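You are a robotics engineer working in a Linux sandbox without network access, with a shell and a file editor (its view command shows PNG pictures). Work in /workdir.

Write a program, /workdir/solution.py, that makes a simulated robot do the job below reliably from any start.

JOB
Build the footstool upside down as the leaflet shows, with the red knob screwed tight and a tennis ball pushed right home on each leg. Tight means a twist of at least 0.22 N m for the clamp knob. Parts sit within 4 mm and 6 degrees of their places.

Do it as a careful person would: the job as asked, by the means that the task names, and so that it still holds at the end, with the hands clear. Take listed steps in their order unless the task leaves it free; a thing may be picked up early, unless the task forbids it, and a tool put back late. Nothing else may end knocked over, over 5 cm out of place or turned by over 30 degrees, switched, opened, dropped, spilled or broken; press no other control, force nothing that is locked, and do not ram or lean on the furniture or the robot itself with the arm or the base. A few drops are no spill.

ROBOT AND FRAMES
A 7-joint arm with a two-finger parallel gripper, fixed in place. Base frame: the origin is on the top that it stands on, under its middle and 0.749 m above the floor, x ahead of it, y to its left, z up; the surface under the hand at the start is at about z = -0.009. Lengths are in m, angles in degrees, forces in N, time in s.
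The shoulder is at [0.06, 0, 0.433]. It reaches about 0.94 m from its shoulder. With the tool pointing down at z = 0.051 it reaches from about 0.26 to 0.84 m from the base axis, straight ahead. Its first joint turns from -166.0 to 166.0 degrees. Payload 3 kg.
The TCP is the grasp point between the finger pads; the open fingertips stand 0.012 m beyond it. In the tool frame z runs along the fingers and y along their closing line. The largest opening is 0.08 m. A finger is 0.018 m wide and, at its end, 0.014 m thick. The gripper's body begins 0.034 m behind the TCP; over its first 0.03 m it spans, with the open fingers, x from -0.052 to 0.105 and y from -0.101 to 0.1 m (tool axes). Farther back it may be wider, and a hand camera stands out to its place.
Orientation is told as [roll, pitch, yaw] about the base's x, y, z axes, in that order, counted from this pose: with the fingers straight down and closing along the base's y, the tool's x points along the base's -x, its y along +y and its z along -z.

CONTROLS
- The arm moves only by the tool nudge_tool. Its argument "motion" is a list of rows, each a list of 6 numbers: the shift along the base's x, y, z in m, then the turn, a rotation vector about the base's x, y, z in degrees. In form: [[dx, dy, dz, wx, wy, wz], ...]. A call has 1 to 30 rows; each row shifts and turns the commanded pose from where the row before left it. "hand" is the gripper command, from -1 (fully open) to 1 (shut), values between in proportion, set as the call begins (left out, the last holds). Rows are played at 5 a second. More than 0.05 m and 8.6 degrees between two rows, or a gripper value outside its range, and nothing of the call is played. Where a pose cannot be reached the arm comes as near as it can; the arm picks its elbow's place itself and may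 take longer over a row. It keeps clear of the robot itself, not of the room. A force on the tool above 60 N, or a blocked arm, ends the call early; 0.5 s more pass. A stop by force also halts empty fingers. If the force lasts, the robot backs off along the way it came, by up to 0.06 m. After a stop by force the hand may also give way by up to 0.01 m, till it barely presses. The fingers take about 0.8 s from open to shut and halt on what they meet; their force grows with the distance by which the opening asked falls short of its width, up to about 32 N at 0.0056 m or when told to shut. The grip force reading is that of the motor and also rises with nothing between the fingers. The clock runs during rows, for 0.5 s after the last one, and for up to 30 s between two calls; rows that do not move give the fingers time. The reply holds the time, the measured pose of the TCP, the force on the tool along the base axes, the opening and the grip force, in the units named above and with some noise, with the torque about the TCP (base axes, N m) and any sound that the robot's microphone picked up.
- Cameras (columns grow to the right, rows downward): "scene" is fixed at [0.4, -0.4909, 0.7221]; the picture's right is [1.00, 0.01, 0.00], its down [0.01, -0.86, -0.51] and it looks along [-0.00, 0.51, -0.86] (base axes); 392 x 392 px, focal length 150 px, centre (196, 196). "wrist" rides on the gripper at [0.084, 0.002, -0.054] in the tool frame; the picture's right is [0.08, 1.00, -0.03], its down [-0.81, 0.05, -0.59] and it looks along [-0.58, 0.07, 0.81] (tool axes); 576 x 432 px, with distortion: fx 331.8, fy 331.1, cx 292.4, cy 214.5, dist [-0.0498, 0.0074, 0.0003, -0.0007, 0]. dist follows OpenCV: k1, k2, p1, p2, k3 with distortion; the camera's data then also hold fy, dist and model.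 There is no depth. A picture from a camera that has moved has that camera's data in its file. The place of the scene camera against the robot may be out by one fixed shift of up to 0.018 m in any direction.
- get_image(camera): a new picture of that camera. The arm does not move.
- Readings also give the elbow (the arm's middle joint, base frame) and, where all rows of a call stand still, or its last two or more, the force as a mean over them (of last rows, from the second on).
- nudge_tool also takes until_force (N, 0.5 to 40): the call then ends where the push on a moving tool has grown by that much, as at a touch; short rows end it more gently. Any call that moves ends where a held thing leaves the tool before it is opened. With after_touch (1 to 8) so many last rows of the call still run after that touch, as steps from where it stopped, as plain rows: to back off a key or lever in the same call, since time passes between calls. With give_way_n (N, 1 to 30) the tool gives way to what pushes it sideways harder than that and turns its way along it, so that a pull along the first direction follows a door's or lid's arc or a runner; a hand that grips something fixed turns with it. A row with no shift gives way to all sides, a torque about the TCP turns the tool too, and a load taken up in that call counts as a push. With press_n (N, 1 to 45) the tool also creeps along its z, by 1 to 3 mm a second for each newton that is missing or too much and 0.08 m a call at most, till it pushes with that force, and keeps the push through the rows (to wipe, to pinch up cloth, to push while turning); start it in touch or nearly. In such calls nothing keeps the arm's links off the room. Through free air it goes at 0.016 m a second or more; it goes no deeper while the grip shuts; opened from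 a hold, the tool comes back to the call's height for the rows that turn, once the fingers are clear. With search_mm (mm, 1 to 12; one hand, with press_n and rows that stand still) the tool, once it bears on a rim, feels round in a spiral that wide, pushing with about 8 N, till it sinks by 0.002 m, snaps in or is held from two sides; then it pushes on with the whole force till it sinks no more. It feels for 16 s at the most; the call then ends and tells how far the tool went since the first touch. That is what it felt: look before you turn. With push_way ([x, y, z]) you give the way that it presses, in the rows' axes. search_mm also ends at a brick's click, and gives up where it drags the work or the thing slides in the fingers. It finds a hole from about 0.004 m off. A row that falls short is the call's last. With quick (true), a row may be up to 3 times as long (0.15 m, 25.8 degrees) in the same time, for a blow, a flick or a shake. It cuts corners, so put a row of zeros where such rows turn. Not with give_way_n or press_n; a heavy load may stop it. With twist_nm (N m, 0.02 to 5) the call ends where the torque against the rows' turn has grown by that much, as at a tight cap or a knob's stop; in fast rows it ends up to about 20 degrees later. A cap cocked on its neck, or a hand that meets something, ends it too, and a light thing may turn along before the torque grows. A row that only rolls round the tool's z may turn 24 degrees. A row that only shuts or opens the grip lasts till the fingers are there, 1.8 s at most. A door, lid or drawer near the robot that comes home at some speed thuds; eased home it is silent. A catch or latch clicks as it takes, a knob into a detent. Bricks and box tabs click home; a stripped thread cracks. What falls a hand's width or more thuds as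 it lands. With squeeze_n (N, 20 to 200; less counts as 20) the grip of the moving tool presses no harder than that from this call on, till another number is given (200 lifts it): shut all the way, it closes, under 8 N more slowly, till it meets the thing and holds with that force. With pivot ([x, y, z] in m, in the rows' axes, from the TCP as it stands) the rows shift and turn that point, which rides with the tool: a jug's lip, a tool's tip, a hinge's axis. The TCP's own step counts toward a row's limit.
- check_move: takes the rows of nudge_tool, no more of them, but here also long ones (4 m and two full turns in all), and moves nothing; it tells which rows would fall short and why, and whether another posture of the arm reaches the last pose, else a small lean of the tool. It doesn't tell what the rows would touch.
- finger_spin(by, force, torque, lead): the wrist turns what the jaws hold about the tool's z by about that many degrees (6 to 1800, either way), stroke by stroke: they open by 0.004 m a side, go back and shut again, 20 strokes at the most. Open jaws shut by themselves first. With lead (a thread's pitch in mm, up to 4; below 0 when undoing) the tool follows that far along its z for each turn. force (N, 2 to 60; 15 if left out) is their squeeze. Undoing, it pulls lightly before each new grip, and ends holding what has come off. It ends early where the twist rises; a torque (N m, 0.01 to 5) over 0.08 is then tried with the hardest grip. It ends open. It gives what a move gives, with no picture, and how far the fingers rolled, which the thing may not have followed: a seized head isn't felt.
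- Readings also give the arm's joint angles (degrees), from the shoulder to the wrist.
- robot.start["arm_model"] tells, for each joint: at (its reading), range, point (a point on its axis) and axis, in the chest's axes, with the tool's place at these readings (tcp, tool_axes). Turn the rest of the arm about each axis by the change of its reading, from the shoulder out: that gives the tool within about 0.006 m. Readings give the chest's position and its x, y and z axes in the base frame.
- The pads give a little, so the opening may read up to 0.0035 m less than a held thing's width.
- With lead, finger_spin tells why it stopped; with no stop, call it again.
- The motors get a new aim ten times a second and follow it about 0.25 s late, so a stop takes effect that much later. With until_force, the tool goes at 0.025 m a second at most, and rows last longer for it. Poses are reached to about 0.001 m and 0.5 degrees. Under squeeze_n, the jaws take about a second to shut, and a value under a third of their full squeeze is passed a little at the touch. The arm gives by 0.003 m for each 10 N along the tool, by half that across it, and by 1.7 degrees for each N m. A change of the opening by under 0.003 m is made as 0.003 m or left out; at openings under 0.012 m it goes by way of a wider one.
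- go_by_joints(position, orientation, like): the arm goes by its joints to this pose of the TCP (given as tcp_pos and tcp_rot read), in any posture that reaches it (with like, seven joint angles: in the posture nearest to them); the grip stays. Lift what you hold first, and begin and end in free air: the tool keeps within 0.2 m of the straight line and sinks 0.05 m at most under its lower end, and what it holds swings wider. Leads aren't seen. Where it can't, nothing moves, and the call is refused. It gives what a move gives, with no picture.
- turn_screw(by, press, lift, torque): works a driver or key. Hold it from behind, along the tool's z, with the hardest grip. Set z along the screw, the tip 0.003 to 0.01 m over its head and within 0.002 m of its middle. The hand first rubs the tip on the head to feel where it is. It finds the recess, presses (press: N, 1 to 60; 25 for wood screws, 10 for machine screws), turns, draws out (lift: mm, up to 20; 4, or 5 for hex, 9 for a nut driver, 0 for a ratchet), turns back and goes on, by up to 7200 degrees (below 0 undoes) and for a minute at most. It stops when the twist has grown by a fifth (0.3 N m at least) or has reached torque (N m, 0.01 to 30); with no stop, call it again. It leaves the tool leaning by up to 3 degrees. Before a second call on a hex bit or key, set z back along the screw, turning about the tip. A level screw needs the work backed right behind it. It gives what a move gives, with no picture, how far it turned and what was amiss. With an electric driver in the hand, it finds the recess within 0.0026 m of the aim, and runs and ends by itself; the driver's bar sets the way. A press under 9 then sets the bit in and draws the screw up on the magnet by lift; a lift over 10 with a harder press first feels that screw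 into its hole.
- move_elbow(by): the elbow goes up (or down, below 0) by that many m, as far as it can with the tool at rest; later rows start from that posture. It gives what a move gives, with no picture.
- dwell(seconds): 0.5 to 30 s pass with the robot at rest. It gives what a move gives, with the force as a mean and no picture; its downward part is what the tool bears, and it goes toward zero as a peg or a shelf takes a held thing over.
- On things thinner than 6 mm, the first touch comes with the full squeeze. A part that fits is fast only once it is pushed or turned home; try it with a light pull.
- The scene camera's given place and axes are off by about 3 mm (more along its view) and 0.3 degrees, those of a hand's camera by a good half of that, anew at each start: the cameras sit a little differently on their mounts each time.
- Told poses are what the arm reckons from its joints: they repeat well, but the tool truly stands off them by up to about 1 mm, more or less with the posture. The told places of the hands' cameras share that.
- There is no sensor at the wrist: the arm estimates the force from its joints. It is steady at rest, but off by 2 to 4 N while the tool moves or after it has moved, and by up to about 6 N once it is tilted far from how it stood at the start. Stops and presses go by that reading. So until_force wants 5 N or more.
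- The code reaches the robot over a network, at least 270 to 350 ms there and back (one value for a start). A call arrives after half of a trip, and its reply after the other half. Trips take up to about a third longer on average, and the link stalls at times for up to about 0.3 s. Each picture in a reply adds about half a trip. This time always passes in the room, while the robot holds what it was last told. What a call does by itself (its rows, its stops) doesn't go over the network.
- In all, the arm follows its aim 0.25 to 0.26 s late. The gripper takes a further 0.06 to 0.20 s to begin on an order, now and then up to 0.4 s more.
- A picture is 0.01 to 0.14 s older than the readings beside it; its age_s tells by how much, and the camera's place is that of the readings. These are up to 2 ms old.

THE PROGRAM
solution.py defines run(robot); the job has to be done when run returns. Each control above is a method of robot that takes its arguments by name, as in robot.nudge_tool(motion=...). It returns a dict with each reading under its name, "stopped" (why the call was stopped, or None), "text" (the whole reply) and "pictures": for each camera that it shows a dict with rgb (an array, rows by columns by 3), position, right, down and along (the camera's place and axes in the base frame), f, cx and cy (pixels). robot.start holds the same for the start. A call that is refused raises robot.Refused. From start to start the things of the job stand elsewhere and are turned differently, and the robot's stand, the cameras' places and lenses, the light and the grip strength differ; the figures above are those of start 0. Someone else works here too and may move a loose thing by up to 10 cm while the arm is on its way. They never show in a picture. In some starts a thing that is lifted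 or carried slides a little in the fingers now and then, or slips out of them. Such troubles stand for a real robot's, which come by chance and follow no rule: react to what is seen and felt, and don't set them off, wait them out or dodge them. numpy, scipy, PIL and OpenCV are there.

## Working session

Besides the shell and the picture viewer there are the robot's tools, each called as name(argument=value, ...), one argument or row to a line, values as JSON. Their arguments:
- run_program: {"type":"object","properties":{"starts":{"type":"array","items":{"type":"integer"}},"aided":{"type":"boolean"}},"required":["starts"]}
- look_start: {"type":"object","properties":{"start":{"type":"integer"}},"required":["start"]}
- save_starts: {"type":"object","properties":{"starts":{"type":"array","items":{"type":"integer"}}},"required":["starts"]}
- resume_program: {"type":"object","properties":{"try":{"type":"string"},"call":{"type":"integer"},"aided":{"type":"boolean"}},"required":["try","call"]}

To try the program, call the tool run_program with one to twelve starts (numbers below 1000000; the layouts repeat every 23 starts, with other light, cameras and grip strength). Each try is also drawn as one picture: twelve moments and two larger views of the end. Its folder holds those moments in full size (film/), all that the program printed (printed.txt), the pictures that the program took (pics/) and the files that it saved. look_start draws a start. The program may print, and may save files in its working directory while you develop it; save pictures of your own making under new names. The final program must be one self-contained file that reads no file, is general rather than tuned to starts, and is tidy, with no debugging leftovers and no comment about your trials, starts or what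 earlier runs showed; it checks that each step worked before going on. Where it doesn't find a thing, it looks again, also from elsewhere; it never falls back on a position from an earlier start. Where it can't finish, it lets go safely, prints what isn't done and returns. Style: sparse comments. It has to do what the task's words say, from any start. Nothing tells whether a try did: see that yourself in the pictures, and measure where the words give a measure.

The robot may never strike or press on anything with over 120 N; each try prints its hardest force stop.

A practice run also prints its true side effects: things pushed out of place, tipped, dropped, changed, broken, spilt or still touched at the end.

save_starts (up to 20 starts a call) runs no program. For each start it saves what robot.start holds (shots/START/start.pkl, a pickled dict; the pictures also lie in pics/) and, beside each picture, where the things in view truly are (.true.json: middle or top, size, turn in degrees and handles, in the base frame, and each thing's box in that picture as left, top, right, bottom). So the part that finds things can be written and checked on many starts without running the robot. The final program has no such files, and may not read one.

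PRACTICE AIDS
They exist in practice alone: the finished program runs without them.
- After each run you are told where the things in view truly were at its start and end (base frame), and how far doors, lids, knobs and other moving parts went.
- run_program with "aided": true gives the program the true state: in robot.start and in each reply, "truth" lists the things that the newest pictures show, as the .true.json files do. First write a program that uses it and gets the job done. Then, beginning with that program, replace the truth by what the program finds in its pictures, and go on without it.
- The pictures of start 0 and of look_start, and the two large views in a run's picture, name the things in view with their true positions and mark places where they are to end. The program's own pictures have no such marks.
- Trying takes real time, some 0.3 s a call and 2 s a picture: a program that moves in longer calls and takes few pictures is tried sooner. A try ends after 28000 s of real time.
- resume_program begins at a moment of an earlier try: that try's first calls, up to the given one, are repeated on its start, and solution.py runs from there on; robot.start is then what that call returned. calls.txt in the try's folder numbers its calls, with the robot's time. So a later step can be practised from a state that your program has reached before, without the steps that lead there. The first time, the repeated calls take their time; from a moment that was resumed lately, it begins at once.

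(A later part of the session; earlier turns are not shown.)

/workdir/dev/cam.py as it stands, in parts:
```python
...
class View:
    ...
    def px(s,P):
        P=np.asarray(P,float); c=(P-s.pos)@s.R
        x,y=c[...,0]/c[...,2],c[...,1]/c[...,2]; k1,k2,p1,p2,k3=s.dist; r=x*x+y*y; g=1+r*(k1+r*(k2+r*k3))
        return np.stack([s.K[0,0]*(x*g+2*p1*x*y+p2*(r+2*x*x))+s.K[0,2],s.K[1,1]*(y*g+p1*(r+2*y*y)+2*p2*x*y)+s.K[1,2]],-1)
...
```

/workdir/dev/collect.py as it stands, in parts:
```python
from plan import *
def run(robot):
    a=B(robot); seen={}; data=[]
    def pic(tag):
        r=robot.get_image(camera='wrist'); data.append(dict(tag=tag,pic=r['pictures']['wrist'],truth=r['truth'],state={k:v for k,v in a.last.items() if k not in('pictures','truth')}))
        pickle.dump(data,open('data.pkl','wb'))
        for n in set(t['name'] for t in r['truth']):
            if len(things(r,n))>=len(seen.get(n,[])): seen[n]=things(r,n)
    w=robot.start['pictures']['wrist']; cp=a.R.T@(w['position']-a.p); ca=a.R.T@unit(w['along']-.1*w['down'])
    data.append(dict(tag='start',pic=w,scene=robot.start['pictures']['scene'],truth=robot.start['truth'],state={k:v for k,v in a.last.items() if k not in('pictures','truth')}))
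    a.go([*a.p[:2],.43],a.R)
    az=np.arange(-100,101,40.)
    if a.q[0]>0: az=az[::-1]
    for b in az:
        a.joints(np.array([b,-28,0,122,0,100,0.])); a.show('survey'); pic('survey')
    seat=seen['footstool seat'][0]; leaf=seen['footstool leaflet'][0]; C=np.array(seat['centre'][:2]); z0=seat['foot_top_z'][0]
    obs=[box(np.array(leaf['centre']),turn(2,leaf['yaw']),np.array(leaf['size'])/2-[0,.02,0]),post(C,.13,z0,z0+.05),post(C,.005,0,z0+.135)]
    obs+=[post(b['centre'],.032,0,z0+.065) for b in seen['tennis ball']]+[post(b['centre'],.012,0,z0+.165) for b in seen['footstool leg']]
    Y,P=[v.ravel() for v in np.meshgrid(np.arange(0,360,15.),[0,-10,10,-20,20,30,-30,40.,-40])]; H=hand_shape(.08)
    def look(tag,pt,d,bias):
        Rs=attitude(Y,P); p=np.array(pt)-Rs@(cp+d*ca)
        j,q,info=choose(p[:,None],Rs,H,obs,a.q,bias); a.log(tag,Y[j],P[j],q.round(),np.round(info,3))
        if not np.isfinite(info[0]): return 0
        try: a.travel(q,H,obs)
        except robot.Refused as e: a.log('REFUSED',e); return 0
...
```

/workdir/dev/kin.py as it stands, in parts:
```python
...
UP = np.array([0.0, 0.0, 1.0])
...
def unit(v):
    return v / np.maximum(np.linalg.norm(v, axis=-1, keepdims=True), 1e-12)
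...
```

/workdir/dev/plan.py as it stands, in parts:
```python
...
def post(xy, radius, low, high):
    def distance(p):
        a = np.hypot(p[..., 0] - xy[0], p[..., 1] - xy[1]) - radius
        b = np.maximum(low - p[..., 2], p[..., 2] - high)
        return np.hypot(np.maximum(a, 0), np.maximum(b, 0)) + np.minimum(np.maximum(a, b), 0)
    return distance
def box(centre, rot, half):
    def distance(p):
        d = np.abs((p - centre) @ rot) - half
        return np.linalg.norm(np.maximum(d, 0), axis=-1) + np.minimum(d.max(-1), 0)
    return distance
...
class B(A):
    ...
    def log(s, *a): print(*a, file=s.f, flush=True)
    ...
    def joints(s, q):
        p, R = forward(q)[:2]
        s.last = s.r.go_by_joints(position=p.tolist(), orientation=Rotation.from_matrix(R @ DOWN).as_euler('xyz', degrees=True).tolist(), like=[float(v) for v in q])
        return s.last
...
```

View /workdir/tmp/a.png

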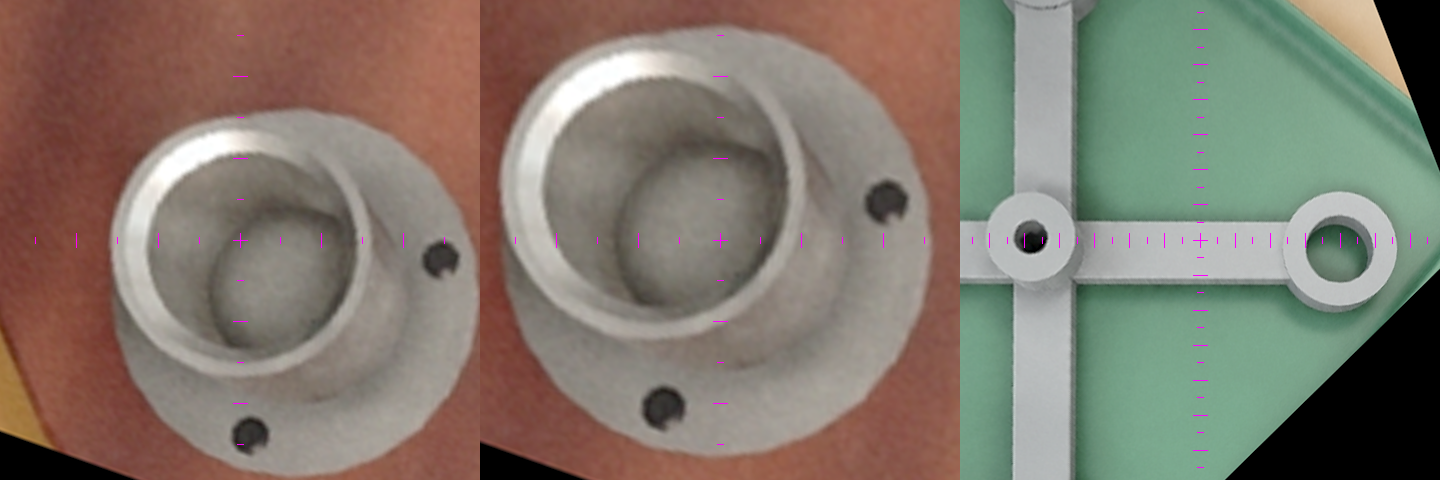

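```bash
cd /workdir
cat > dev/seatdet.py <<'E'
from cam import *
from scipy import ndimage
def detect_seat(views,z=.016):
    g=np.arange(-1,1,.004);X,Y=np.meshgrid(g,g,indexing='ij');P=np.stack([X,Y,0*X+z],-1)
    k=np.arange(-10,11)*.004;r=np.hypot(*np.meshgrid(k,k));ki=(r<.024)/np.sum(r<.024);ko=((r>.029)&(r<.04));ko=ko/ko.sum()
    S=0;W=0
    for v in views:
        L=np.log(cv2.GaussianBlur(v.rgb.astype('f4'),(0,0),1)+12);F=L[...,2]-L[...,0]
        uv=v.px(P).astype('f4');c=(P-v.pos)@v.R;ok=(c[...,2]>.5*np.linalg.norm(c,axis=-1))&(uv[...,0]>0)&(uv[...,0]<575)&(uv[...,1]>0)&(uv[...,1]<431)
        o=cv2.remap(F,uv[...,0],uv[...,1],1);ok=cv2.erode(ok.astype('u1'),np.ones((15,15),'u1'))
        S=S+ok*(cv2.filter2D(o,-1,ki-ko));W=W+ok
    S=S/np.maximum(W,1);best=(-9,)
    for a in range(0,90,4):
        m=np.min([np.roll(S,(-round(22*np.cos(t)),-round(22*np.sin(t))),(0,1)) for t in np.radians(a+90*np.arange(4))],0)
        i=np.unravel_index(m.argmax(),m.shape);best=max(best,(m[i],g[i[0]],g[i[1]],a))
    return best
E
python3 - <<'E'
import re
s=open('/workdir/dev/collect.py').read()
s=s.replace("from plan import *","from plan import *\nfrom seatdet import View,detect_seat")
s=s.replace("pic('survey')\n","pic('survey')\n        if b in (-60,-20,20,60,100): a.joints(np.array([b-10,-15,0,115,0,115,0.])); pic('steep')\n")
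s=s.replace("""    seat=seen['footstool seat'][0]; leaf=seen['footstool leaflet'][0]; C=np.array(seat['centre'][:2]); z0=seat['foot_top_z'][0]
""","""    det=detect_seat([View(d['pic']) for d in data[1:]]); a.log(det); C=np.array(det[1:3]); z0=np.median([l['foot_top_z'][0] for l in seen['footstool leg']])-.004
    if 'footstool leaflet' in seen: leaf=seen['footstool leaflet'][0]
    else:
        b=np.array([t['centre'] for t in seen['tennis ball']]); d=unit(unit(b[1]-b[3])+np.cross(unit(b[0]-b[1]),UP))
        leaf=dict(centre=(b[0]+b[3])/2+.29*d+.09*UP,yaw=np.degrees(np.arctan2(d[1],d[0]))-90,size=[.46,.24,.27])
""")
open('/workdir/dev/collect.py','w').write(s)
s=open('/workdir/dev/plan.py').read()
s=re.sub(r"\nOWN = .*","\nOWN = [post((0.06, 0), 0.1, 0.1, 0.5), post((-.165,.175),.04,0,2), box(np.array([-0.025, 0.04, 0.05]), np.eye(3), np.array([0.178, 0.178, 0.05]))]",s)
open('/workdir/dev/plan.py','w').write(s)
E
cat > solution.py <<'E'
import sys; sys.path.insert(0,'/workdir/dev')
import collect,traceback
def run(robot):
    try: collect.run(robot)
    except Exception as e: print('ERR',repr(e)); traceback.print_exc(file=open('err.txt','w'))
E
```

```text
(no output)
```

run_program(
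  starts=[8],
  aided=true,
)

```text
start 8: the program ran to its end; ended at 83 s after 45 calls; force stops 0; side effects: none; picture: runs/016_start8/film.png
truly, at the start (base frame, m): footstool leg middle [0.093, -0.701, 0.08], turned 38.0 degrees; footstool leg middle [0.194, -0.024, 0.08], turned -50.0 degrees; footstool leg middle [0.101, -0.633, 0.08], turned 107.0 degrees; footstool leg middle [0.19, 0.045, 0.08], turned 2.0 degrees; cross brace middle [0.339, -0.003, 0.009], turned -89.0 degrees; tennis ball middle [0.179, -0.691, 0.032], turned -127.0 degrees; tennis ball middle [0.189, -0.593, 0.032], turned -148.0 degrees; tennis ball middle [0.276, -0.702, 0.032], turned -178.0 degrees; tennis ball middle [0.287, -0.604, 0.032], turned 79.0 degrees; clamp knob middle [0.196, -0.066, 0.013], turned -63.0 degrees; footstool leaflet middle [-0.054, -0.622, 0.124], turned 83.0 degrees
truly, at the end (base frame, m): footstool leg middle [0.093, -0.701, 0.08], turned 38.0 degrees; footstool leg middle [0.101, -0.633, 0.08], turned 107.0 degrees; tennis ball middle [0.179, -0.691, 0.032], turned -127.0 degrees; tennis ball middle [0.189, -0.593, 0.032], turned -148.0 degrees; tennis ball middle [0.276, -0.702, 0.032], turned -178.0 degrees; tennis ball middle [0.287, -0.604, 0.032], turned 79.0 degrees; tennis ball tray middle [0.199, -0.643, 0.012], turned 84.0 degrees; footstool leaflet middle [-0.054, -0.622, 0.124], turned 83.0 degrees; footstool seat middle [0.203, -0.348, 0.065], turned 72.0 degrees
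```

```bash
cd /workdir; D=$(ls -d runs/* | tail -1); tail -n +7 $D/log.txt | sed 's/  */ /g' | cut -c1-110; cat $D/err.txt | tail -12 | cut -c1-150
```

```text
(np.float32(0.5973281), np.float64(0.20000000000000107), np.float64(-0.3479999999999994), 28)
seat 30.0 20.0 [-57. -10. 0. 157. -33. 39. -60.] [ 1.51 17.326 0.073 0. ]
[-56. -10. -1. 157. -33. 39. -60.]
spin [-68. 2. 0. 161. 0. 17. 100.] 0.06588658090739628
[-62. 2. -6. 161. 1. 17. 100.]
spin [-68. 2. 0. 161. 0. 17. -45.] 0.0658865809073963
[-64. 2. -4. 161. 0. 17. -45.]
spin [ -68. 2. 0. 161. 0. 17. -190.] 0.03888887657106253
via high 0.05817328130989392 0.03888887657106253
[ -59. 2. -9. 161. 1. 17. -191.]
leg 180.0 0.0 [-88. 39. 0. 91. -0. 50. 92.] [2.8260e+00 2.7039e+01 2.3000e-02 0.0000e+00]
via high 0.03904511103704385 0.023151623318837897
[-86. 39. -3. 91. 2. 50. 90.]
leg 330.0 40.0 [-22. -1. 0. 161. 6. 59. 3.] [14.209 12.551 0.062 0. ]
[-24. -1. 2. 162. 6. 59. 3.]
brace 150.0 -10.0 [ -5. -3. 0. 161. 8. 31. -163.] [ 4.986 12.827 0.098 0. ]
[ -11. -3. 6. 161. 9. 31. -163.]
knob 150.0 -30.0 [ -27. 6. -0. 161. 2. 43. -179.] [10.156 12.871 0.097 0. ]
[ -22. 6. -5. 161. 3. 43. -180.]
ball 30.0 0.0 [ -74. 50. -0. 75. 0. 55. -104.] [ 0.859 39.132 0.123 0. ]
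[ -74. 50. -0. 75. 0. 55. -104.]
cat: runs/016_start8/err.txt: No such file or directory
```

run_program(
  starts=[0,2,3,5,6,9,12,14,16,19,21,17],
  aided=true,
)

```text
start 0: the program ran to its end; ended at 85 s after 49 calls; force stops 0; side effects: none; picture: runs/017_start0/film.png
truly, at the start (base frame, m): footstool leg middle [0.622, 0.117, 0.07], turned -122.0 degrees; footstool leg middle [0.162, -0.327, 0.07], turned 3.0 degrees; footstool leg middle [0.553, 0.06, 0.07], turned 29.0 degrees; footstool leg middle [0.134, -0.416, 0.07], turned -45.0 degrees; cross brace middle [0.042, -0.302, 0.002], turned -37.0 degrees; tennis ball middle [0.549, 0.154, 0.024], turned -107.0 degrees; tennis ball middle [0.488, 0.082, 0.024], turned -140.0 degrees; tennis ball middle [0.477, 0.214, 0.024], turned -16.0 degrees; tennis ball middle [0.416, 0.142, 0.024], turned 2.0 degrees; clamp knob middle [0.235, -0.367, 0.002], turned 16.0 degrees; tennis ball tray middle [0.508, 0.127, 0.005], turned -130.0 degrees; footstool leaflet middle [0.701, -0.032, 0.118], turned -132.0 degrees
truly, at the end (base frame, m): footstool leg middle [0.622, 0.117, 0.07], turned -122.0 degrees; footstool leg middle [0.162, -0.327, 0.07], turned 3.0 degrees; footstool leg middle [0.553, 0.06, 0.07], turned 29.0 degrees; footstool leg middle [0.134, -0.416, 0.07], turned -45.0 degrees; cross brace middle [0.042, -0.302, 0.002], turned -37.0 degrees; tennis ball middle [0.549, 0.154, 0.024], turned -107.0 degrees; tennis ball middle [0.488, 0.082, 0.024], turned -140.0 degrees; tennis ball middle [0.477, 0.214, 0.024], turned -16.0 degrees; tennis ball middle [0.416, 0.142, 0.024], turned 2.0 degrees; clamp knob middle [0.235, -0.367, 0.002], turned 16.0 degrees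; tennis ball tray middle [0.508, 0.127, 0.005], turned -130.0 degrees; footstool leaflet middle [0.701, -0.032, 0.118], turned -132.0 degrees; footstool seat middle [0.324, -0.103, 0.055], turned -167.0 degrees

start 2: the program ran to its end; ended at 83 s after 47 calls; force stops 0; side effects: none; picture: runs/017_start2/film.png
truly, at the start (base frame, m): footstool leg middle [0.623, 0.098, 0.079], turned 11.0 degrees; footstool leg middle [0.209, -0.381, 0.079], turned 139.0 degrees; footstool leg middle [0.575, 0.047, 0.079], turned -134.0 degrees; footstool leg middle [0.17, -0.439, 0.079], turned -171.0 degrees; cross brace middle [0.09, -0.315, 0.007], turned 67.0 degrees; tennis ball middle [0.548, 0.142, 0.03], turned 94.0 degrees; tennis ball middle [0.479, 0.07, 0.03], turned 7.0 degrees; tennis ball middle [0.511, 0.219, 0.03], turned 88.0 degrees; tennis ball middle [0.407, 0.138, 0.03], turned 89.0 degrees; clamp knob middle [0.261, -0.329, 0.011], turned -37.0 degrees; tennis ball tray middle [0.503, 0.116, 0.01], turned -134.0 degrees; footstool leaflet middle [0.7, -0.037, 0.118], turned -131.0 degrees
truly, at the end (base frame, m): footstool leg middle [0.209, -0.381, 0.079], turned 139.0 degrees; footstool leg middle [0.575, 0.047, 0.079], turned -134.0 degrees; footstool leg middle [0.17, -0.439, 0.079], turned -171.0 degrees; cross brace middle [0.09, -0.315, 0.007], turned 67.0 degrees; tennis ball middle [0.548, 0.142, 0.03], turned 94.0 degrees; tennis ball middle [0.479, 0.07, 0.03], turned 7.0 degrees; tennis ball middle [0.511, 0.219, 0.03], turned 88.0 degrees; tennis ball middle [0.407, 0.138, 0.03], turned 89.0 degrees; clamp knob middle [0.261, -0.329, 0.011], turned -37.0 degrees; tennis ball tray middle [0.503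, 0.116, 0.01], turned -134.0 degrees; footstool leaflet middle [0.7, -0.037, 0.118], turned -131.0 degrees; footstool seat middle [0.32, -0.115, 0.064], turned -158.0 degrees

start 3: the program ran to its end; ended at 65 s after 43 calls; force stops 0; side effects: none; picture: runs/017_start3/film.png
truly, at the start (base frame, m): footstool leg middle [0.636, 0.086, 0.069], turned 47.0 degrees; footstool leg middle [0.36, 0.605, 0.069], turned -112.0 degrees; footstool leg middle [0.606, 0.144, 0.069], turned 9.0 degrees; footstool leg middle [0.321, 0.656, 0.069], turned 119.0 degrees; cross brace middle [0.47, 0.672, 0.002], turned -58.0 degrees; tennis ball middle [0.697, 0.14, 0.023], turned -91.0 degrees; tennis ball middle [0.654, 0.221, 0.023], turned 160.0 degrees; tennis ball middle [0.779, 0.183, 0.023], turned 15.0 degrees; tennis ball middle [0.736, 0.265, 0.023], turned 173.0 degrees; clamp knob middle [0.386, 0.562, 0.005], turned 3.0 degrees
truly, at the end (base frame, m): footstool leg middle [0.636, 0.086, 0.069], turned 47.0 degrees; footstool leg middle [0.36, 0.605, 0.069], turned -112.0 degrees; footstool leg middle [0.606, 0.144, 0.069], turned 9.0 degrees; footstool leg middle [0.321, 0.656, 0.069], turned 119.0 degrees; cross brace middle [0.47, 0.672, 0.002], turned -58.0 degrees; tennis ball middle [0.697, 0.14, 0.023], turned -91.0 degrees; tennis ball middle [0.654, 0.221, 0.023], turned 160.0 degrees; tennis ball middle [0.779, 0.183, 0.023], turned 15.0 degrees; tennis ball middle [0.736, 0.265, 0.023], turned 173.0 degrees; clamp knob middle [0.386, 0.562, 0.005], turned 3.0 degrees; tennis ball tray middle [0.688, 0.187, 0.004], turned 118.0 degrees; footstool leaflet middle [0.492, 0.04, 0.118], turned 121.0 degrees; footstool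 seat middle [0.542, 0.422, 0.054], turned 116.0 degrees

start 5: the program ran to its end; ended at 89 s after 49 calls; force stops 0; side effects: none; picture: runs/017_start5/film.png
truly, at the start (base frame, m): footstool leg middle [0.331, 0.624, 0.081], turned -124.0 degrees; footstool leg middle [0.441, 0.026, 0.081], turned 72.0 degrees; footstool leg middle [0.341, 0.555, 0.081], turned -39.0 degrees; footstool leg middle [0.482, -0.03, 0.081], turned 115.0 degrees; cross brace middle [0.325, -0.045, 0.01], turned 133.0 degrees; tennis ball middle [0.25, 0.592, 0.033], turned -131.0 degrees; tennis ball middle [0.265, 0.494, 0.033], turned 37.0 degrees; tennis ball middle [0.171, 0.715, 0.029], turned -88.0 degrees; tennis ball middle [0.167, 0.479, 0.033], turned -168.0 degrees; clamp knob middle [0.403, 0.05, 0.013], turned 66.0 degrees; footstool leaflet middle [0.489, 0.598, 0.125], turned -83.0 degrees; footstool seat middle [0.306, 0.279, 0.066], turned -116.0 degrees; tennis ball tray middle [0.243, 0.54, 0.012], turned -82.0 degrees
truly, at the end (base frame, m): cross brace middle [0.325, -0.045, 0.01], turned 133.0 degrees; tennis ball middle [0.25, 0.592, 0.033], turned -131.0 degrees; tennis ball middle [0.265, 0.494, 0.033], turned 37.0 degrees; tennis ball middle [0.171, 0.715, 0.029], turned -88.0 degrees; tennis ball middle [0.167, 0.479, 0.033], turned -168.0 degrees; tennis ball tray middle [0.243, 0.54, 0.012], turned -82.0 degrees

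start 6: the program ran to its end; ended at 81 s after 45 calls; force stops 0; side effects: none; picture: runs/017_start6/film.png
truly, at the start (base frame, m): footstool leg middle [0.79, 0.207, 0.073], turned -20.0 degrees; footstool leg middle [0.09, 0.245, 0.073], turned 108.0 degrees; footstool leg middle [0.725, 0.206, 0.073], turned 135.0 degrees; footstool leg middle [0.061, 0.274, 0.073], turned 98.0 degrees; cross brace middle [0.179, 0.341, 0.006], turned -143.0 degrees; tennis ball middle [0.77, 0.285, 0.027], turned 9.0 degrees; tennis ball middle [0.678, 0.284, 0.027], turned 89.0 degrees; tennis ball middle [0.769, 0.378, 0.027], turned -175.0 degrees; tennis ball middle [0.676, 0.376, 0.027], turned 140.0 degrees; clamp knob middle [0.19, 0.207, 0.009], turned -42.0 degrees; brace tray middle [0.164, 0.318, 0.009], turned 148.0 degrees; footstool seat middle [0.457, 0.268, 0.059], turned -118.0 degrees
truly, at the end (base frame, m): footstool leg middle [0.79, 0.207, 0.073], turned -20.0 degrees; footstool leg middle [0.09, 0.245, 0.073], turned 108.0 degrees; footstool leg middle [0.725, 0.206, 0.073], turned 135.0 degrees; footstool leg middle [0.061, 0.274, 0.073], turned 98.0 degrees; cross brace middle [0.179, 0.341, 0.006], turned -143.0 degrees; tennis ball middle [0.77, 0.285, 0.027], turned 9.0 degrees; tennis ball middle [0.678, 0.284, 0.027], turned 89.0 degrees; tennis ball middle [0.769, 0.378, 0.027], turned -175.0 degrees; tennis ball middle [0.676, 0.376, 0.027], turned 140.0 degrees; clamp knob middle [0.19, 0.207, 0.009], turned -42.0 degrees; tennis ball tray middle [0.724, 0.298, 0.009], turned -179.0 degrees; footstool leaflet middle [0.735, 0.049, 0.119], turned -176.0 degrees; footstool seat middle [0.457, 0.268, 0.059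], turned -118.0 degrees

start 9: the program ran to its end; ended at 75 s after 45 calls; force stops 0; side effects: none; picture: runs/017_start9/film.png
truly, at the start (base frame, m): footstool leg middle [0.587, 0.182, 0.078], turned -40.0 degrees; footstool leg middle [0.239, -0.299, 0.078], turned -165.0 degrees; footstool leg middle [0.575, 0.125, 0.078], turned -124.0 degrees; footstool leg middle [0.211, -0.361, 0.078], turned -84.0 degrees; cross brace middle [0.133, -0.257, 0.008], turned -105.0 degrees; tennis ball middle [0.538, 0.214, 0.031], turned 152.0 degrees; tennis ball middle [0.479, 0.137, 0.031], turned 173.0 degrees; tennis ball middle [0.526, 0.347, 0.027], turned -43.0 degrees; tennis ball middle [0.402, 0.196, 0.031], turned 173.0 degrees; clamp knob middle [0.331, -0.29, 0.008], turned 50.0 degrees; tennis ball tray middle [0.497, 0.184, 0.011], turned -127.0 degrees; footstool leaflet middle [0.701, 0.049, 0.127], turned -127.0 degrees
truly, at the end (base frame, m): footstool leg middle [0.587, 0.182, 0.078], turned -40.0 degrees; footstool leg middle [0.239, -0.299, 0.078], turned -165.0 degrees; footstool leg middle [0.575, 0.125, 0.078], turned -124.0 degrees; footstool leg middle [0.211, -0.361, 0.078], turned -84.0 degrees; cross brace middle [0.133, -0.257, 0.008], turned -105.0 degrees; tennis ball middle [0.538, 0.214, 0.031], turned 152.0 degrees; tennis ball middle [0.479, 0.137, 0.031], turned 173.0 degrees; tennis ball middle [0.526, 0.347, 0.027], turned -43.0 degrees; tennis ball middle [0.402, 0.196, 0.031], turned 173.0 degrees; clamp knob middle [0.331, -0.29, 0.008], turned 50.0 degrees; tennis ball tray middle [0.497, 0.184, 0.011], turned -127.0 degrees; footstool leaflet middle [0.701, 0.049, 0.127], turned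 -127.0 degrees; footstool seat middle [0.33, -0.042, 0.063], turned -137.0 degrees

start 12: the program ran to its end; ended at 67 s after 43 calls; force stops 0; side effects: none; picture: runs/017_start12/film.png
truly, at the start (base frame, m): footstool leg middle [0.693, 0.077, 0.081], turned -38.0 degrees; footstool leg middle [0.283, 0.637, 0.081], turned 144.0 degrees; footstool leg middle [0.652, 0.133, 0.081], turned -24.0 degrees; footstool leg middle [0.264, 0.704, 0.081], turned 159.0 degrees; cross brace middle [0.397, 0.657, 0.009], turned -77.0 degrees; tennis ball middle [0.749, 0.143, 0.032], turned -131.0 degrees; tennis ball middle [0.69, 0.223, 0.032], turned -162.0 degrees; tennis ball middle [0.83, 0.202, 0.032], turned 29.0 degrees; tennis ball middle [0.771, 0.282, 0.032], turned 126.0 degrees; clamp knob middle [0.291, 0.546, 0.013], turned -149.0 degrees; footstool leaflet middle [0.545, 0.02, 0.124], turned 128.0 degrees
truly, at the end (base frame, m): footstool leg middle [0.693, 0.077, 0.081], turned -38.0 degrees; footstool leg middle [0.283, 0.637, 0.081], turned 144.0 degrees; footstool leg middle [0.652, 0.133, 0.081], turned -24.0 degrees; footstool leg middle [0.264, 0.704, 0.081], turned 159.0 degrees; cross brace middle [0.397, 0.657, 0.009], turned -77.0 degrees; tennis ball middle [0.749, 0.143, 0.032], turned -131.0 degrees; tennis ball middle [0.69, 0.223, 0.032], turned -162.0 degrees; tennis ball middle [0.83, 0.202, 0.032], turned 29.0 degrees; tennis ball middle [0.771, 0.282, 0.032], turned 126.0 degrees; clamp knob middle [0.291, 0.546, 0.013], turned -149.0 degrees; tennis ball tray middle [0.732, 0.192, 0.012], turned 126.0 degrees; footstool leaflet middle [0.545, 0.02, 0.124], turned 128.0 degrees; footstool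 seat middle [0.543, 0.387, 0.065], turned 85.0 degrees

start 14: the program ran to its end; ended at 75 s after 45 calls; force stops 0; side effects: none; picture: runs/017_start14/film.png
truly, at the start (base frame, m): footstool leg middle [0.632, 0.093, 0.08], turned 123.0 degrees; footstool leg middle [0.15, -0.436, 0.08], turned 108.0 degrees; footstool leg middle [0.587, 0.044, 0.08], turned 148.0 degrees; footstool leg middle [0.093, -0.472, 0.08], turned 150.0 degrees; cross brace middle [0.085, -0.319, 0.011], turned -62.0 degrees; tennis ball middle [0.559, 0.134, 0.033], turned -111.0 degrees; tennis ball middle [0.494, 0.064, 0.033], turned 167.0 degrees; tennis ball middle [0.489, 0.199, 0.033], turned -56.0 degrees; tennis ball middle [0.424, 0.129, 0.033], turned -141.0 degrees; footstool leaflet middle [0.7, -0.062, 0.132], turned -136.0 degrees; footstool seat middle [0.319, -0.097, 0.065], turned -152.0 degrees; tennis ball tray middle [0.516, 0.109, 0.013], turned -133.0 degrees
truly, at the end (base frame, m): footstool leg middle [0.632, 0.093, 0.08], turned 123.0 degrees; footstool leg middle [0.15, -0.436, 0.08], turned 108.0 degrees; footstool leg middle [0.587, 0.044, 0.08], turned 148.0 degrees; footstool leg middle [0.093, -0.472, 0.08], turned 150.0 degrees; cross brace middle [0.085, -0.319, 0.011], turned -62.0 degrees; tennis ball middle [0.559, 0.134, 0.033], turned -111.0 degrees; tennis ball middle [0.494, 0.064, 0.033], turned 167.0 degrees; tennis ball middle [0.489, 0.199, 0.033], turned -56.0 degrees; tennis ball middle [0.424, 0.129, 0.033], turned -141.0 degrees; tennis ball tray middle [0.516, 0.109, 0.013], turned -133.0 degrees; footstool leaflet middle [0.7, -0.062, 0.132], turned -136.0 degrees; footstool seat middle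 [0.319, -0.097, 0.065], turned -152.0 degrees

start 16: the program ran to its end; ended at 77 s after 47 calls; force stops 0; side effects: none; picture: runs/017_start16/film.png
truly, at the start (base frame, m): footstool leg middle [0.749, -0.047, 0.076], turned -103.0 degrees; footstool leg middle [0.412, 0.588, 0.076], turned -90.0 degrees; footstool leg middle [0.695, 0.03, 0.076], turned -71.0 degrees; footstool leg middle [0.4, 0.655, 0.076], turned -35.0 degrees; cross brace middle [0.542, 0.604, 0.007], turned -178.0 degrees; tennis ball middle [0.81, 0.011, 0.029], turned 92.0 degrees; tennis ball middle [0.761, 0.094, 0.029], turned -36.0 degrees; tennis ball middle [0.9, -0.032, 0.026], turned -176.0 degrees; tennis ball middle [0.844, 0.143, 0.029], turned -179.0 degrees; clamp knob middle [0.409, 0.528, 0.01], turned 94.0 degrees; brace tray middle [0.507, 0.606, 0.009], turned 101.0 degrees
truly, at the end (base frame, m): footstool leg middle [0.749, -0.047, 0.076], turned -103.0 degrees; footstool leg middle [0.412, 0.588, 0.076], turned -90.0 degrees; footstool leg middle [0.695, 0.03, 0.076], turned -71.0 degrees; footstool leg middle [0.4, 0.655, 0.076], turned -35.0 degrees; cross brace middle [0.542, 0.604, 0.007], turned -178.0 degrees; tennis ball middle [0.81, 0.011, 0.029], turned 92.0 degrees; tennis ball middle [0.761, 0.094, 0.029], turned -36.0 degrees; tennis ball middle [0.9, -0.032, 0.026], turned -176.0 degrees; tennis ball middle [0.844, 0.143, 0.029], turned -179.0 degrees; clamp knob middle [0.409, 0.528, 0.01], turned 94.0 degrees; tennis ball tray middle [0.798, 0.06, 0.009], turned 120.0 degrees; footstool leaflet middle [0.6, -0.088, 0.122], turned 121.0 degrees; footstool seat middle [0.639, 0.281, 0.061], turned 96.0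 degrees

start 19: the program ran to its end; ended at 83 s after 49 calls; force stops 0; side effects: none; picture: runs/017_start19/film.png
truly, at the start (base frame, m): footstool leg middle [0.786, 0.408, 0.072], turned -28.0 degrees; footstool leg middle [0.372, -0.121, 0.072], turned -172.0 degrees; footstool leg middle [0.748, 0.352, 0.072], turned 101.0 degrees; footstool leg middle [0.324, -0.168, 0.072], turned -68.0 degrees; cross brace middle [0.279, -0.025, 0.003], turned 44.0 degrees; tennis ball middle [0.708, 0.438, 0.025], turned -23.0 degrees; tennis ball middle [0.653, 0.359, 0.025], turned -150.0 degrees; tennis ball middle [0.628, 0.492, 0.025], turned -118.0 degrees; tennis ball middle [0.574, 0.413, 0.025], turned -148.0 degrees; clamp knob middle [0.423, -0.095, 0.007], turned -172.0 degrees; footstool seat middle [0.504, 0.167, 0.057], turned -150.0 degrees; brace tray middle [0.305, -0.052, 0.006], turned -136.0 degrees
truly, at the end (base frame, m): footstool leg middle [0.372, -0.121, 0.072], turned -172.0 degrees; footstool leg middle [0.748, 0.352, 0.072], turned 101.0 degrees; footstool leg middle [0.324, -0.168, 0.072], turned -68.0 degrees; cross brace middle [0.279, -0.025, 0.003], turned 44.0 degrees; tennis ball middle [0.708, 0.438, 0.025], turned -23.0 degrees; tennis ball middle [0.653, 0.359, 0.025], turned -150.0 degrees; tennis ball middle [0.628, 0.492, 0.025], turned -118.0 degrees; tennis ball middle [0.574, 0.413, 0.025], turned -148.0 degrees; clamp knob middle [0.423, -0.095, 0.007], turned -172.0 degrees; tennis ball tray middle [0.669, 0.407, 0.006], turned -124.0 degrees; footstool leaflet middle [0.876, 0.266, 0.119], turned -127.0 degrees; footstool seat middle [0.504, 0.167, 0.057], turned -150.0 degrees

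start 21: the program ran to its end; ended at 67 s after 41 calls; force stops 0; side effects: none; picture: runs/017_start21/film.png
truly, at the start (base frame, m): footstool leg middle [0.721, 0.225, 0.074], turned -82.0 degrees; footstool leg middle [0.211, 0.556, 0.074], turned -174.0 degrees; footstool leg middle [0.673, 0.273, 0.074], turned -25.0 degrees; footstool leg middle [0.147, 0.578, 0.074], turned -128.0 degrees; cross brace middle [0.26, 0.661, 0.004], turned -23.0 degrees; tennis ball middle [0.766, 0.297, 0.026], turned -84.0 degrees; tennis ball middle [0.697, 0.366, 0.026], turned 19.0 degrees; tennis ball middle [0.835, 0.367, 0.026], turned 47.0 degrees; tennis ball middle [0.766, 0.435, 0.026], turned 102.0 degrees; clamp knob middle [0.267, 0.522, 0.007], turned 143.0 degrees; footstool leaflet middle [0.589, 0.14, 0.115], turned 141.0 degrees; footstool seat middle [0.507, 0.503, 0.059], turned 180.0 degrees
truly, at the end (base frame, m): footstool leg middle [0.721, 0.225, 0.074], turned -82.0 degrees; footstool leg middle [0.211, 0.556, 0.074], turned -174.0 degrees; footstool leg middle [0.673, 0.273, 0.074], turned -25.0 degrees; footstool leg middle [0.147, 0.578, 0.074], turned -128.0 degrees; cross brace middle [0.26, 0.661, 0.004], turned -23.0 degrees; tennis ball middle [0.766, 0.297, 0.026], turned -84.0 degrees; tennis ball middle [0.697, 0.366, 0.026], turned 19.0 degrees; tennis ball middle [0.835, 0.367, 0.026], turned 47.0 degrees; tennis ball middle [0.766, 0.435, 0.026], turned 102.0 degrees; clamp knob middle [0.267, 0.522, 0.007], turned 143.0 degrees; tennis ball tray middle [0.742, 0.342, 0.006], turned 135.0 degrees; footstool leaflet middle [0.589, 0.14, 0.115], turned 141.0 degrees; footstool seat middle [0.507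, 0.503, 0.059], turned 180.0 degrees

start 17: the program ran to its end; ended at 51 s after 36 calls; force stops 0; side effects: none; picture: runs/017_start17/film.png
truly, at the start (base frame, m): footstool leg middle [0.625, 0.354, 0.072], turned -125.0 degrees; footstool leg middle [0.016, 0.685, 0.072], turned -32.0 degrees; footstool leg middle [0.568, 0.388, 0.072], turned -32.0 degrees; footstool leg middle [-0.032, 0.73, 0.072], turned 95.0 degrees; cross brace middle [0.098, 0.771, 0.004], turned -40.0 degrees; tennis ball middle [0.65, 0.432, 0.026], turned 143.0 degrees; tennis ball middle [0.569, 0.481, 0.026], turned -92.0 degrees; tennis ball middle [0.698, 0.513, 0.026], turned -68.0 degrees; tennis ball middle [0.617, 0.562, 0.026], turned 147.0 degrees; clamp knob middle [0.047, 0.638, 0.008], turned -45.0 degrees; footstool leaflet middle [0.491, 0.255, 0.119], turned 148.0 degrees
truly, at the end (base frame, m): footstool leg middle [0.625, 0.354, 0.072], turned -125.0 degrees; footstool leg middle [0.016, 0.685, 0.072], turned -32.0 degrees; footstool leg middle [0.568, 0.388, 0.072], turned -32.0 degrees; footstool leg middle [-0.032, 0.73, 0.072], turned 95.0 degrees; cross brace middle [0.098, 0.771, 0.004], turned -40.0 degrees; tennis ball middle [0.65, 0.432, 0.026], turned 143.0 degrees; tennis ball middle [0.569, 0.481, 0.026], turned -92.0 degrees; tennis ball middle [0.698, 0.513, 0.026], turned -68.0 degrees; tennis ball middle [0.617, 0.562, 0.026], turned 147.0 degrees; clamp knob middle [0.047, 0.638, 0.008], turned -45.0 degrees; tennis ball tray middle [0.617, 0.469, 0.007], turned 149.0 degrees; footstool leaflet middle [0.491, 0.255, 0.119], turned 148.0 degrees; footstool seat middle [0.353, 0.611, 0.058], turned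 124.0 degrees
```

```bash
cd /workdir; grep -E "REFUSED|inf" runs/017*/log.txt | cut -c1-150; grep -h float32 runs/017*/log.txt | cut -c12-19 | tr '\n' ' '
```

```text
runs/017_start17/log.txt:REFUSED it found no way there; nothing moved
runs/017_start21/log.txt:seat 0.0 0.0 [-123.   74.    0.   27.    0.   79. -123.] [   inf -9.051  0.17   0.   ]
(0.48062 (0.28799 (0.39980 (0.27658 (0.22536 (0.61860 (0.38872 (0.39845 (0.16667 (0.58685 (0.69071 (0.49175 
```

```bash
cd /workdir && ls && ls dev && cat dev/cam.py dev/kin.py
```

```text
dev
pics
runs
shots
solution.py
start0
tmp
__pycache__
base.py
cam.py
collect.py
kin.py
m.py
mont.py
plan.py
s18.py
seatdet.py
tab.py
import numpy as np, cv2, json, pickle
class View:
    def __init__(s,pic):
        s.rgb=np.asarray(pic['rgb']); s.pos=np.array(pic['position'],float)
        u,_,vt=np.linalg.svd(np.array([pic['right'],pic['down'],pic['along']],float).T); s.R=u@vt
        s.K=np.array([[pic['f'],0,pic['cx']-.5],[0,pic.get('fy',pic['f']),pic['cy']-.5],[0,0,1]])
        s.dist=np.array(pic.get('dist',np.zeros(5)),float)
    def px(s,P):
        P=np.asarray(P,float); c=(P-s.pos)@s.R
        x,y=c[...,0]/c[...,2],c[...,1]/c[...,2]; k1,k2,p1,p2,k3=s.dist; r=x*x+y*y; g=1+r*(k1+r*(k2+r*k3))
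        return np.stack([s.K[0,0]*(x*g+2*p1*x*y+p2*(r+2*x*x))+s.K[0,2],s.K[1,1]*(y*g+p1*(r+2*y*y)+2*p2*x*y)+s.K[1,2]],-1)
    def ray(s,uv):
        uv=np.asarray(uv,float); n=cv2.undistortPoints(uv.reshape(-1,1,2),s.K,s.dist).reshape(-1,2)
        d=np.c_[n,np.ones(len(n))]@s.R.T; d/=np.linalg.norm(d,axis=1)[:,None]; return d.reshape(uv.shape[:-1]+(3,))
    def on(s,uv,z):
        d=s.ray(uv); return s.pos+d*((z-s.pos[2])/d[...,2])[...,None]
def loadpic(f):
    d=json.load(open(f[:-4]+'.json')); d['rgb']=cv2.imread(f)[...,::-1].copy(); return d
def load(f): return View(loadpic(f))
def tri(obs):
    A=0;b=0
    for v,uv in obs:
        d=v.ray(uv);M=np.eye(3)-np.outer(d,d);A=A+M;b=b+M@v.pos
    P=np.linalg.solve(A,b); return P,[np.round(v.px(P)-uv,1) for v,uv in obs]
import numpy as np
from scipy.spatial.transform import Rotation
SHOULDER = np.array([0.06, 0.0, 0.433])
UPPER, CRANK, FORE, WRIST, TOOL = 0.316, 0.0825, 0.384, 0.088, 0.207
LIMITS = np.array([[-164, 164], [-99, 99], [-164, 164], [6, 174], [-164, 164], [-33, 179], [-209, 119]], float)
UP = np.array([0.0, 0.0, 1.0])
DOWN = np.diag([-1.0, 1.0, -1.0])
def unit(v):
    return v / np.maximum(np.linalg.norm(v, axis=-1, keepdims=True), 1e-12)
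def dot(a, b):
    return np.sum(a * b, -1)
def across(v, axis):
    return v - dot(v, axis)[..., None] * axis
def turn(axis, degrees):
    a = np.radians(degrees)
    i, j = (axis + 1) % 3, (axis + 2) % 3
    m = np.zeros(np.shape(a) + (3, 3))
    m[..., axis, axis] = 1
    m[..., i, i] = m[..., j, j] = np.cos(a)
    m[..., j, i] = np.sin(a)
    m[..., i, j] = -np.sin(a)
    return m
def forward(q):
    q = np.asarray(q, float)
    r3 = turn(2, q[..., 0]) @ turn(1, q[..., 1]) @ turn(2, q[..., 2])
    r4 = r3 @ turn(1, q[..., 3])
    r6 = r4 @ turn(2, q[..., 4]) @ turn(1, q[..., 5])
    elbow = SHOULDER + r3 @ [CRANK, 0, UPPER]
    wrist = elbow + r4 @ [-CRANK, 0, FORE]
    return wrist + r6 @ [-WRIST, 0, TOOL], r6 @ turn(2, q[..., 6]), elbow, wrist, r4, r6
def inverse(p, rot, swivel):
    z = rot[..., 2]
    hub = p - TOOL * z - SHOULDER
    a, b = np.hypot(UPPER, CRANK), np.hypot(FORE, CRANK)
    bend_a, bend_b = np.arctan2(CRANK, UPPER), np.arctan2(CRANK, FORE)
    s = np.radians(swivel)[..., None]
    pin = unit(across(np.cross(UP, hub), z))
    for _ in range(40):
        wrist = hub + WRIST * np.cross(pin, z)
        d = np.clip(np.linalg.norm(wrist, axis=-1, keepdims=True), 0.1, a + b - 1e-6)
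        n = unit(wrist)
        left = unit(np.cross(UP, n))
        hinge = np.cos(s) * left + np.sin(s) * np.cross(n, left)
        out = np.cross(n, hinge)
        lean = np.arccos((b * b + d * d - a * a) / (2 * b * d)) + bend_b
        fore = np.cos(lean) * n - np.sin(lean) * out
        new = unit(np.cross(fore, z))
        pin = unit(0.6 * pin + 0.4 * new * np.sign(dot(new, pin))[..., None])
    lean = np.arccos((a * a + d * d - b * b) / (2 * a * d)) + bend_a
    upper = np.cos(lean) * n + np.sin(lean) * out
    def angle(u, v, axis):
        return np.degrees(np.arctan2(dot(np.cross(u, v), axis), dot(u, v)))
    first = unit(np.cross(UP, upper) + 1e-9 * hinge)
    first *= np.sign(dot(first, hinge))[..., None]
    q = np.stack([angle(np.array([0.0, 1.0, 0.0]), first, UP), angle(UP, upper, first), angle(first, hinge, upper),
                  angle(upper, fore, hinge) % 360, angle(hinge, pin, fore), angle(fore, z, pin),
                  (angle(pin, rot[..., 1], z) + 225) % 360 - 225], -1)
    return q
def attitude(yaw, pitch=0.0):
    return turn(2, yaw) @ turn(1, pitch) @ DOWN
```

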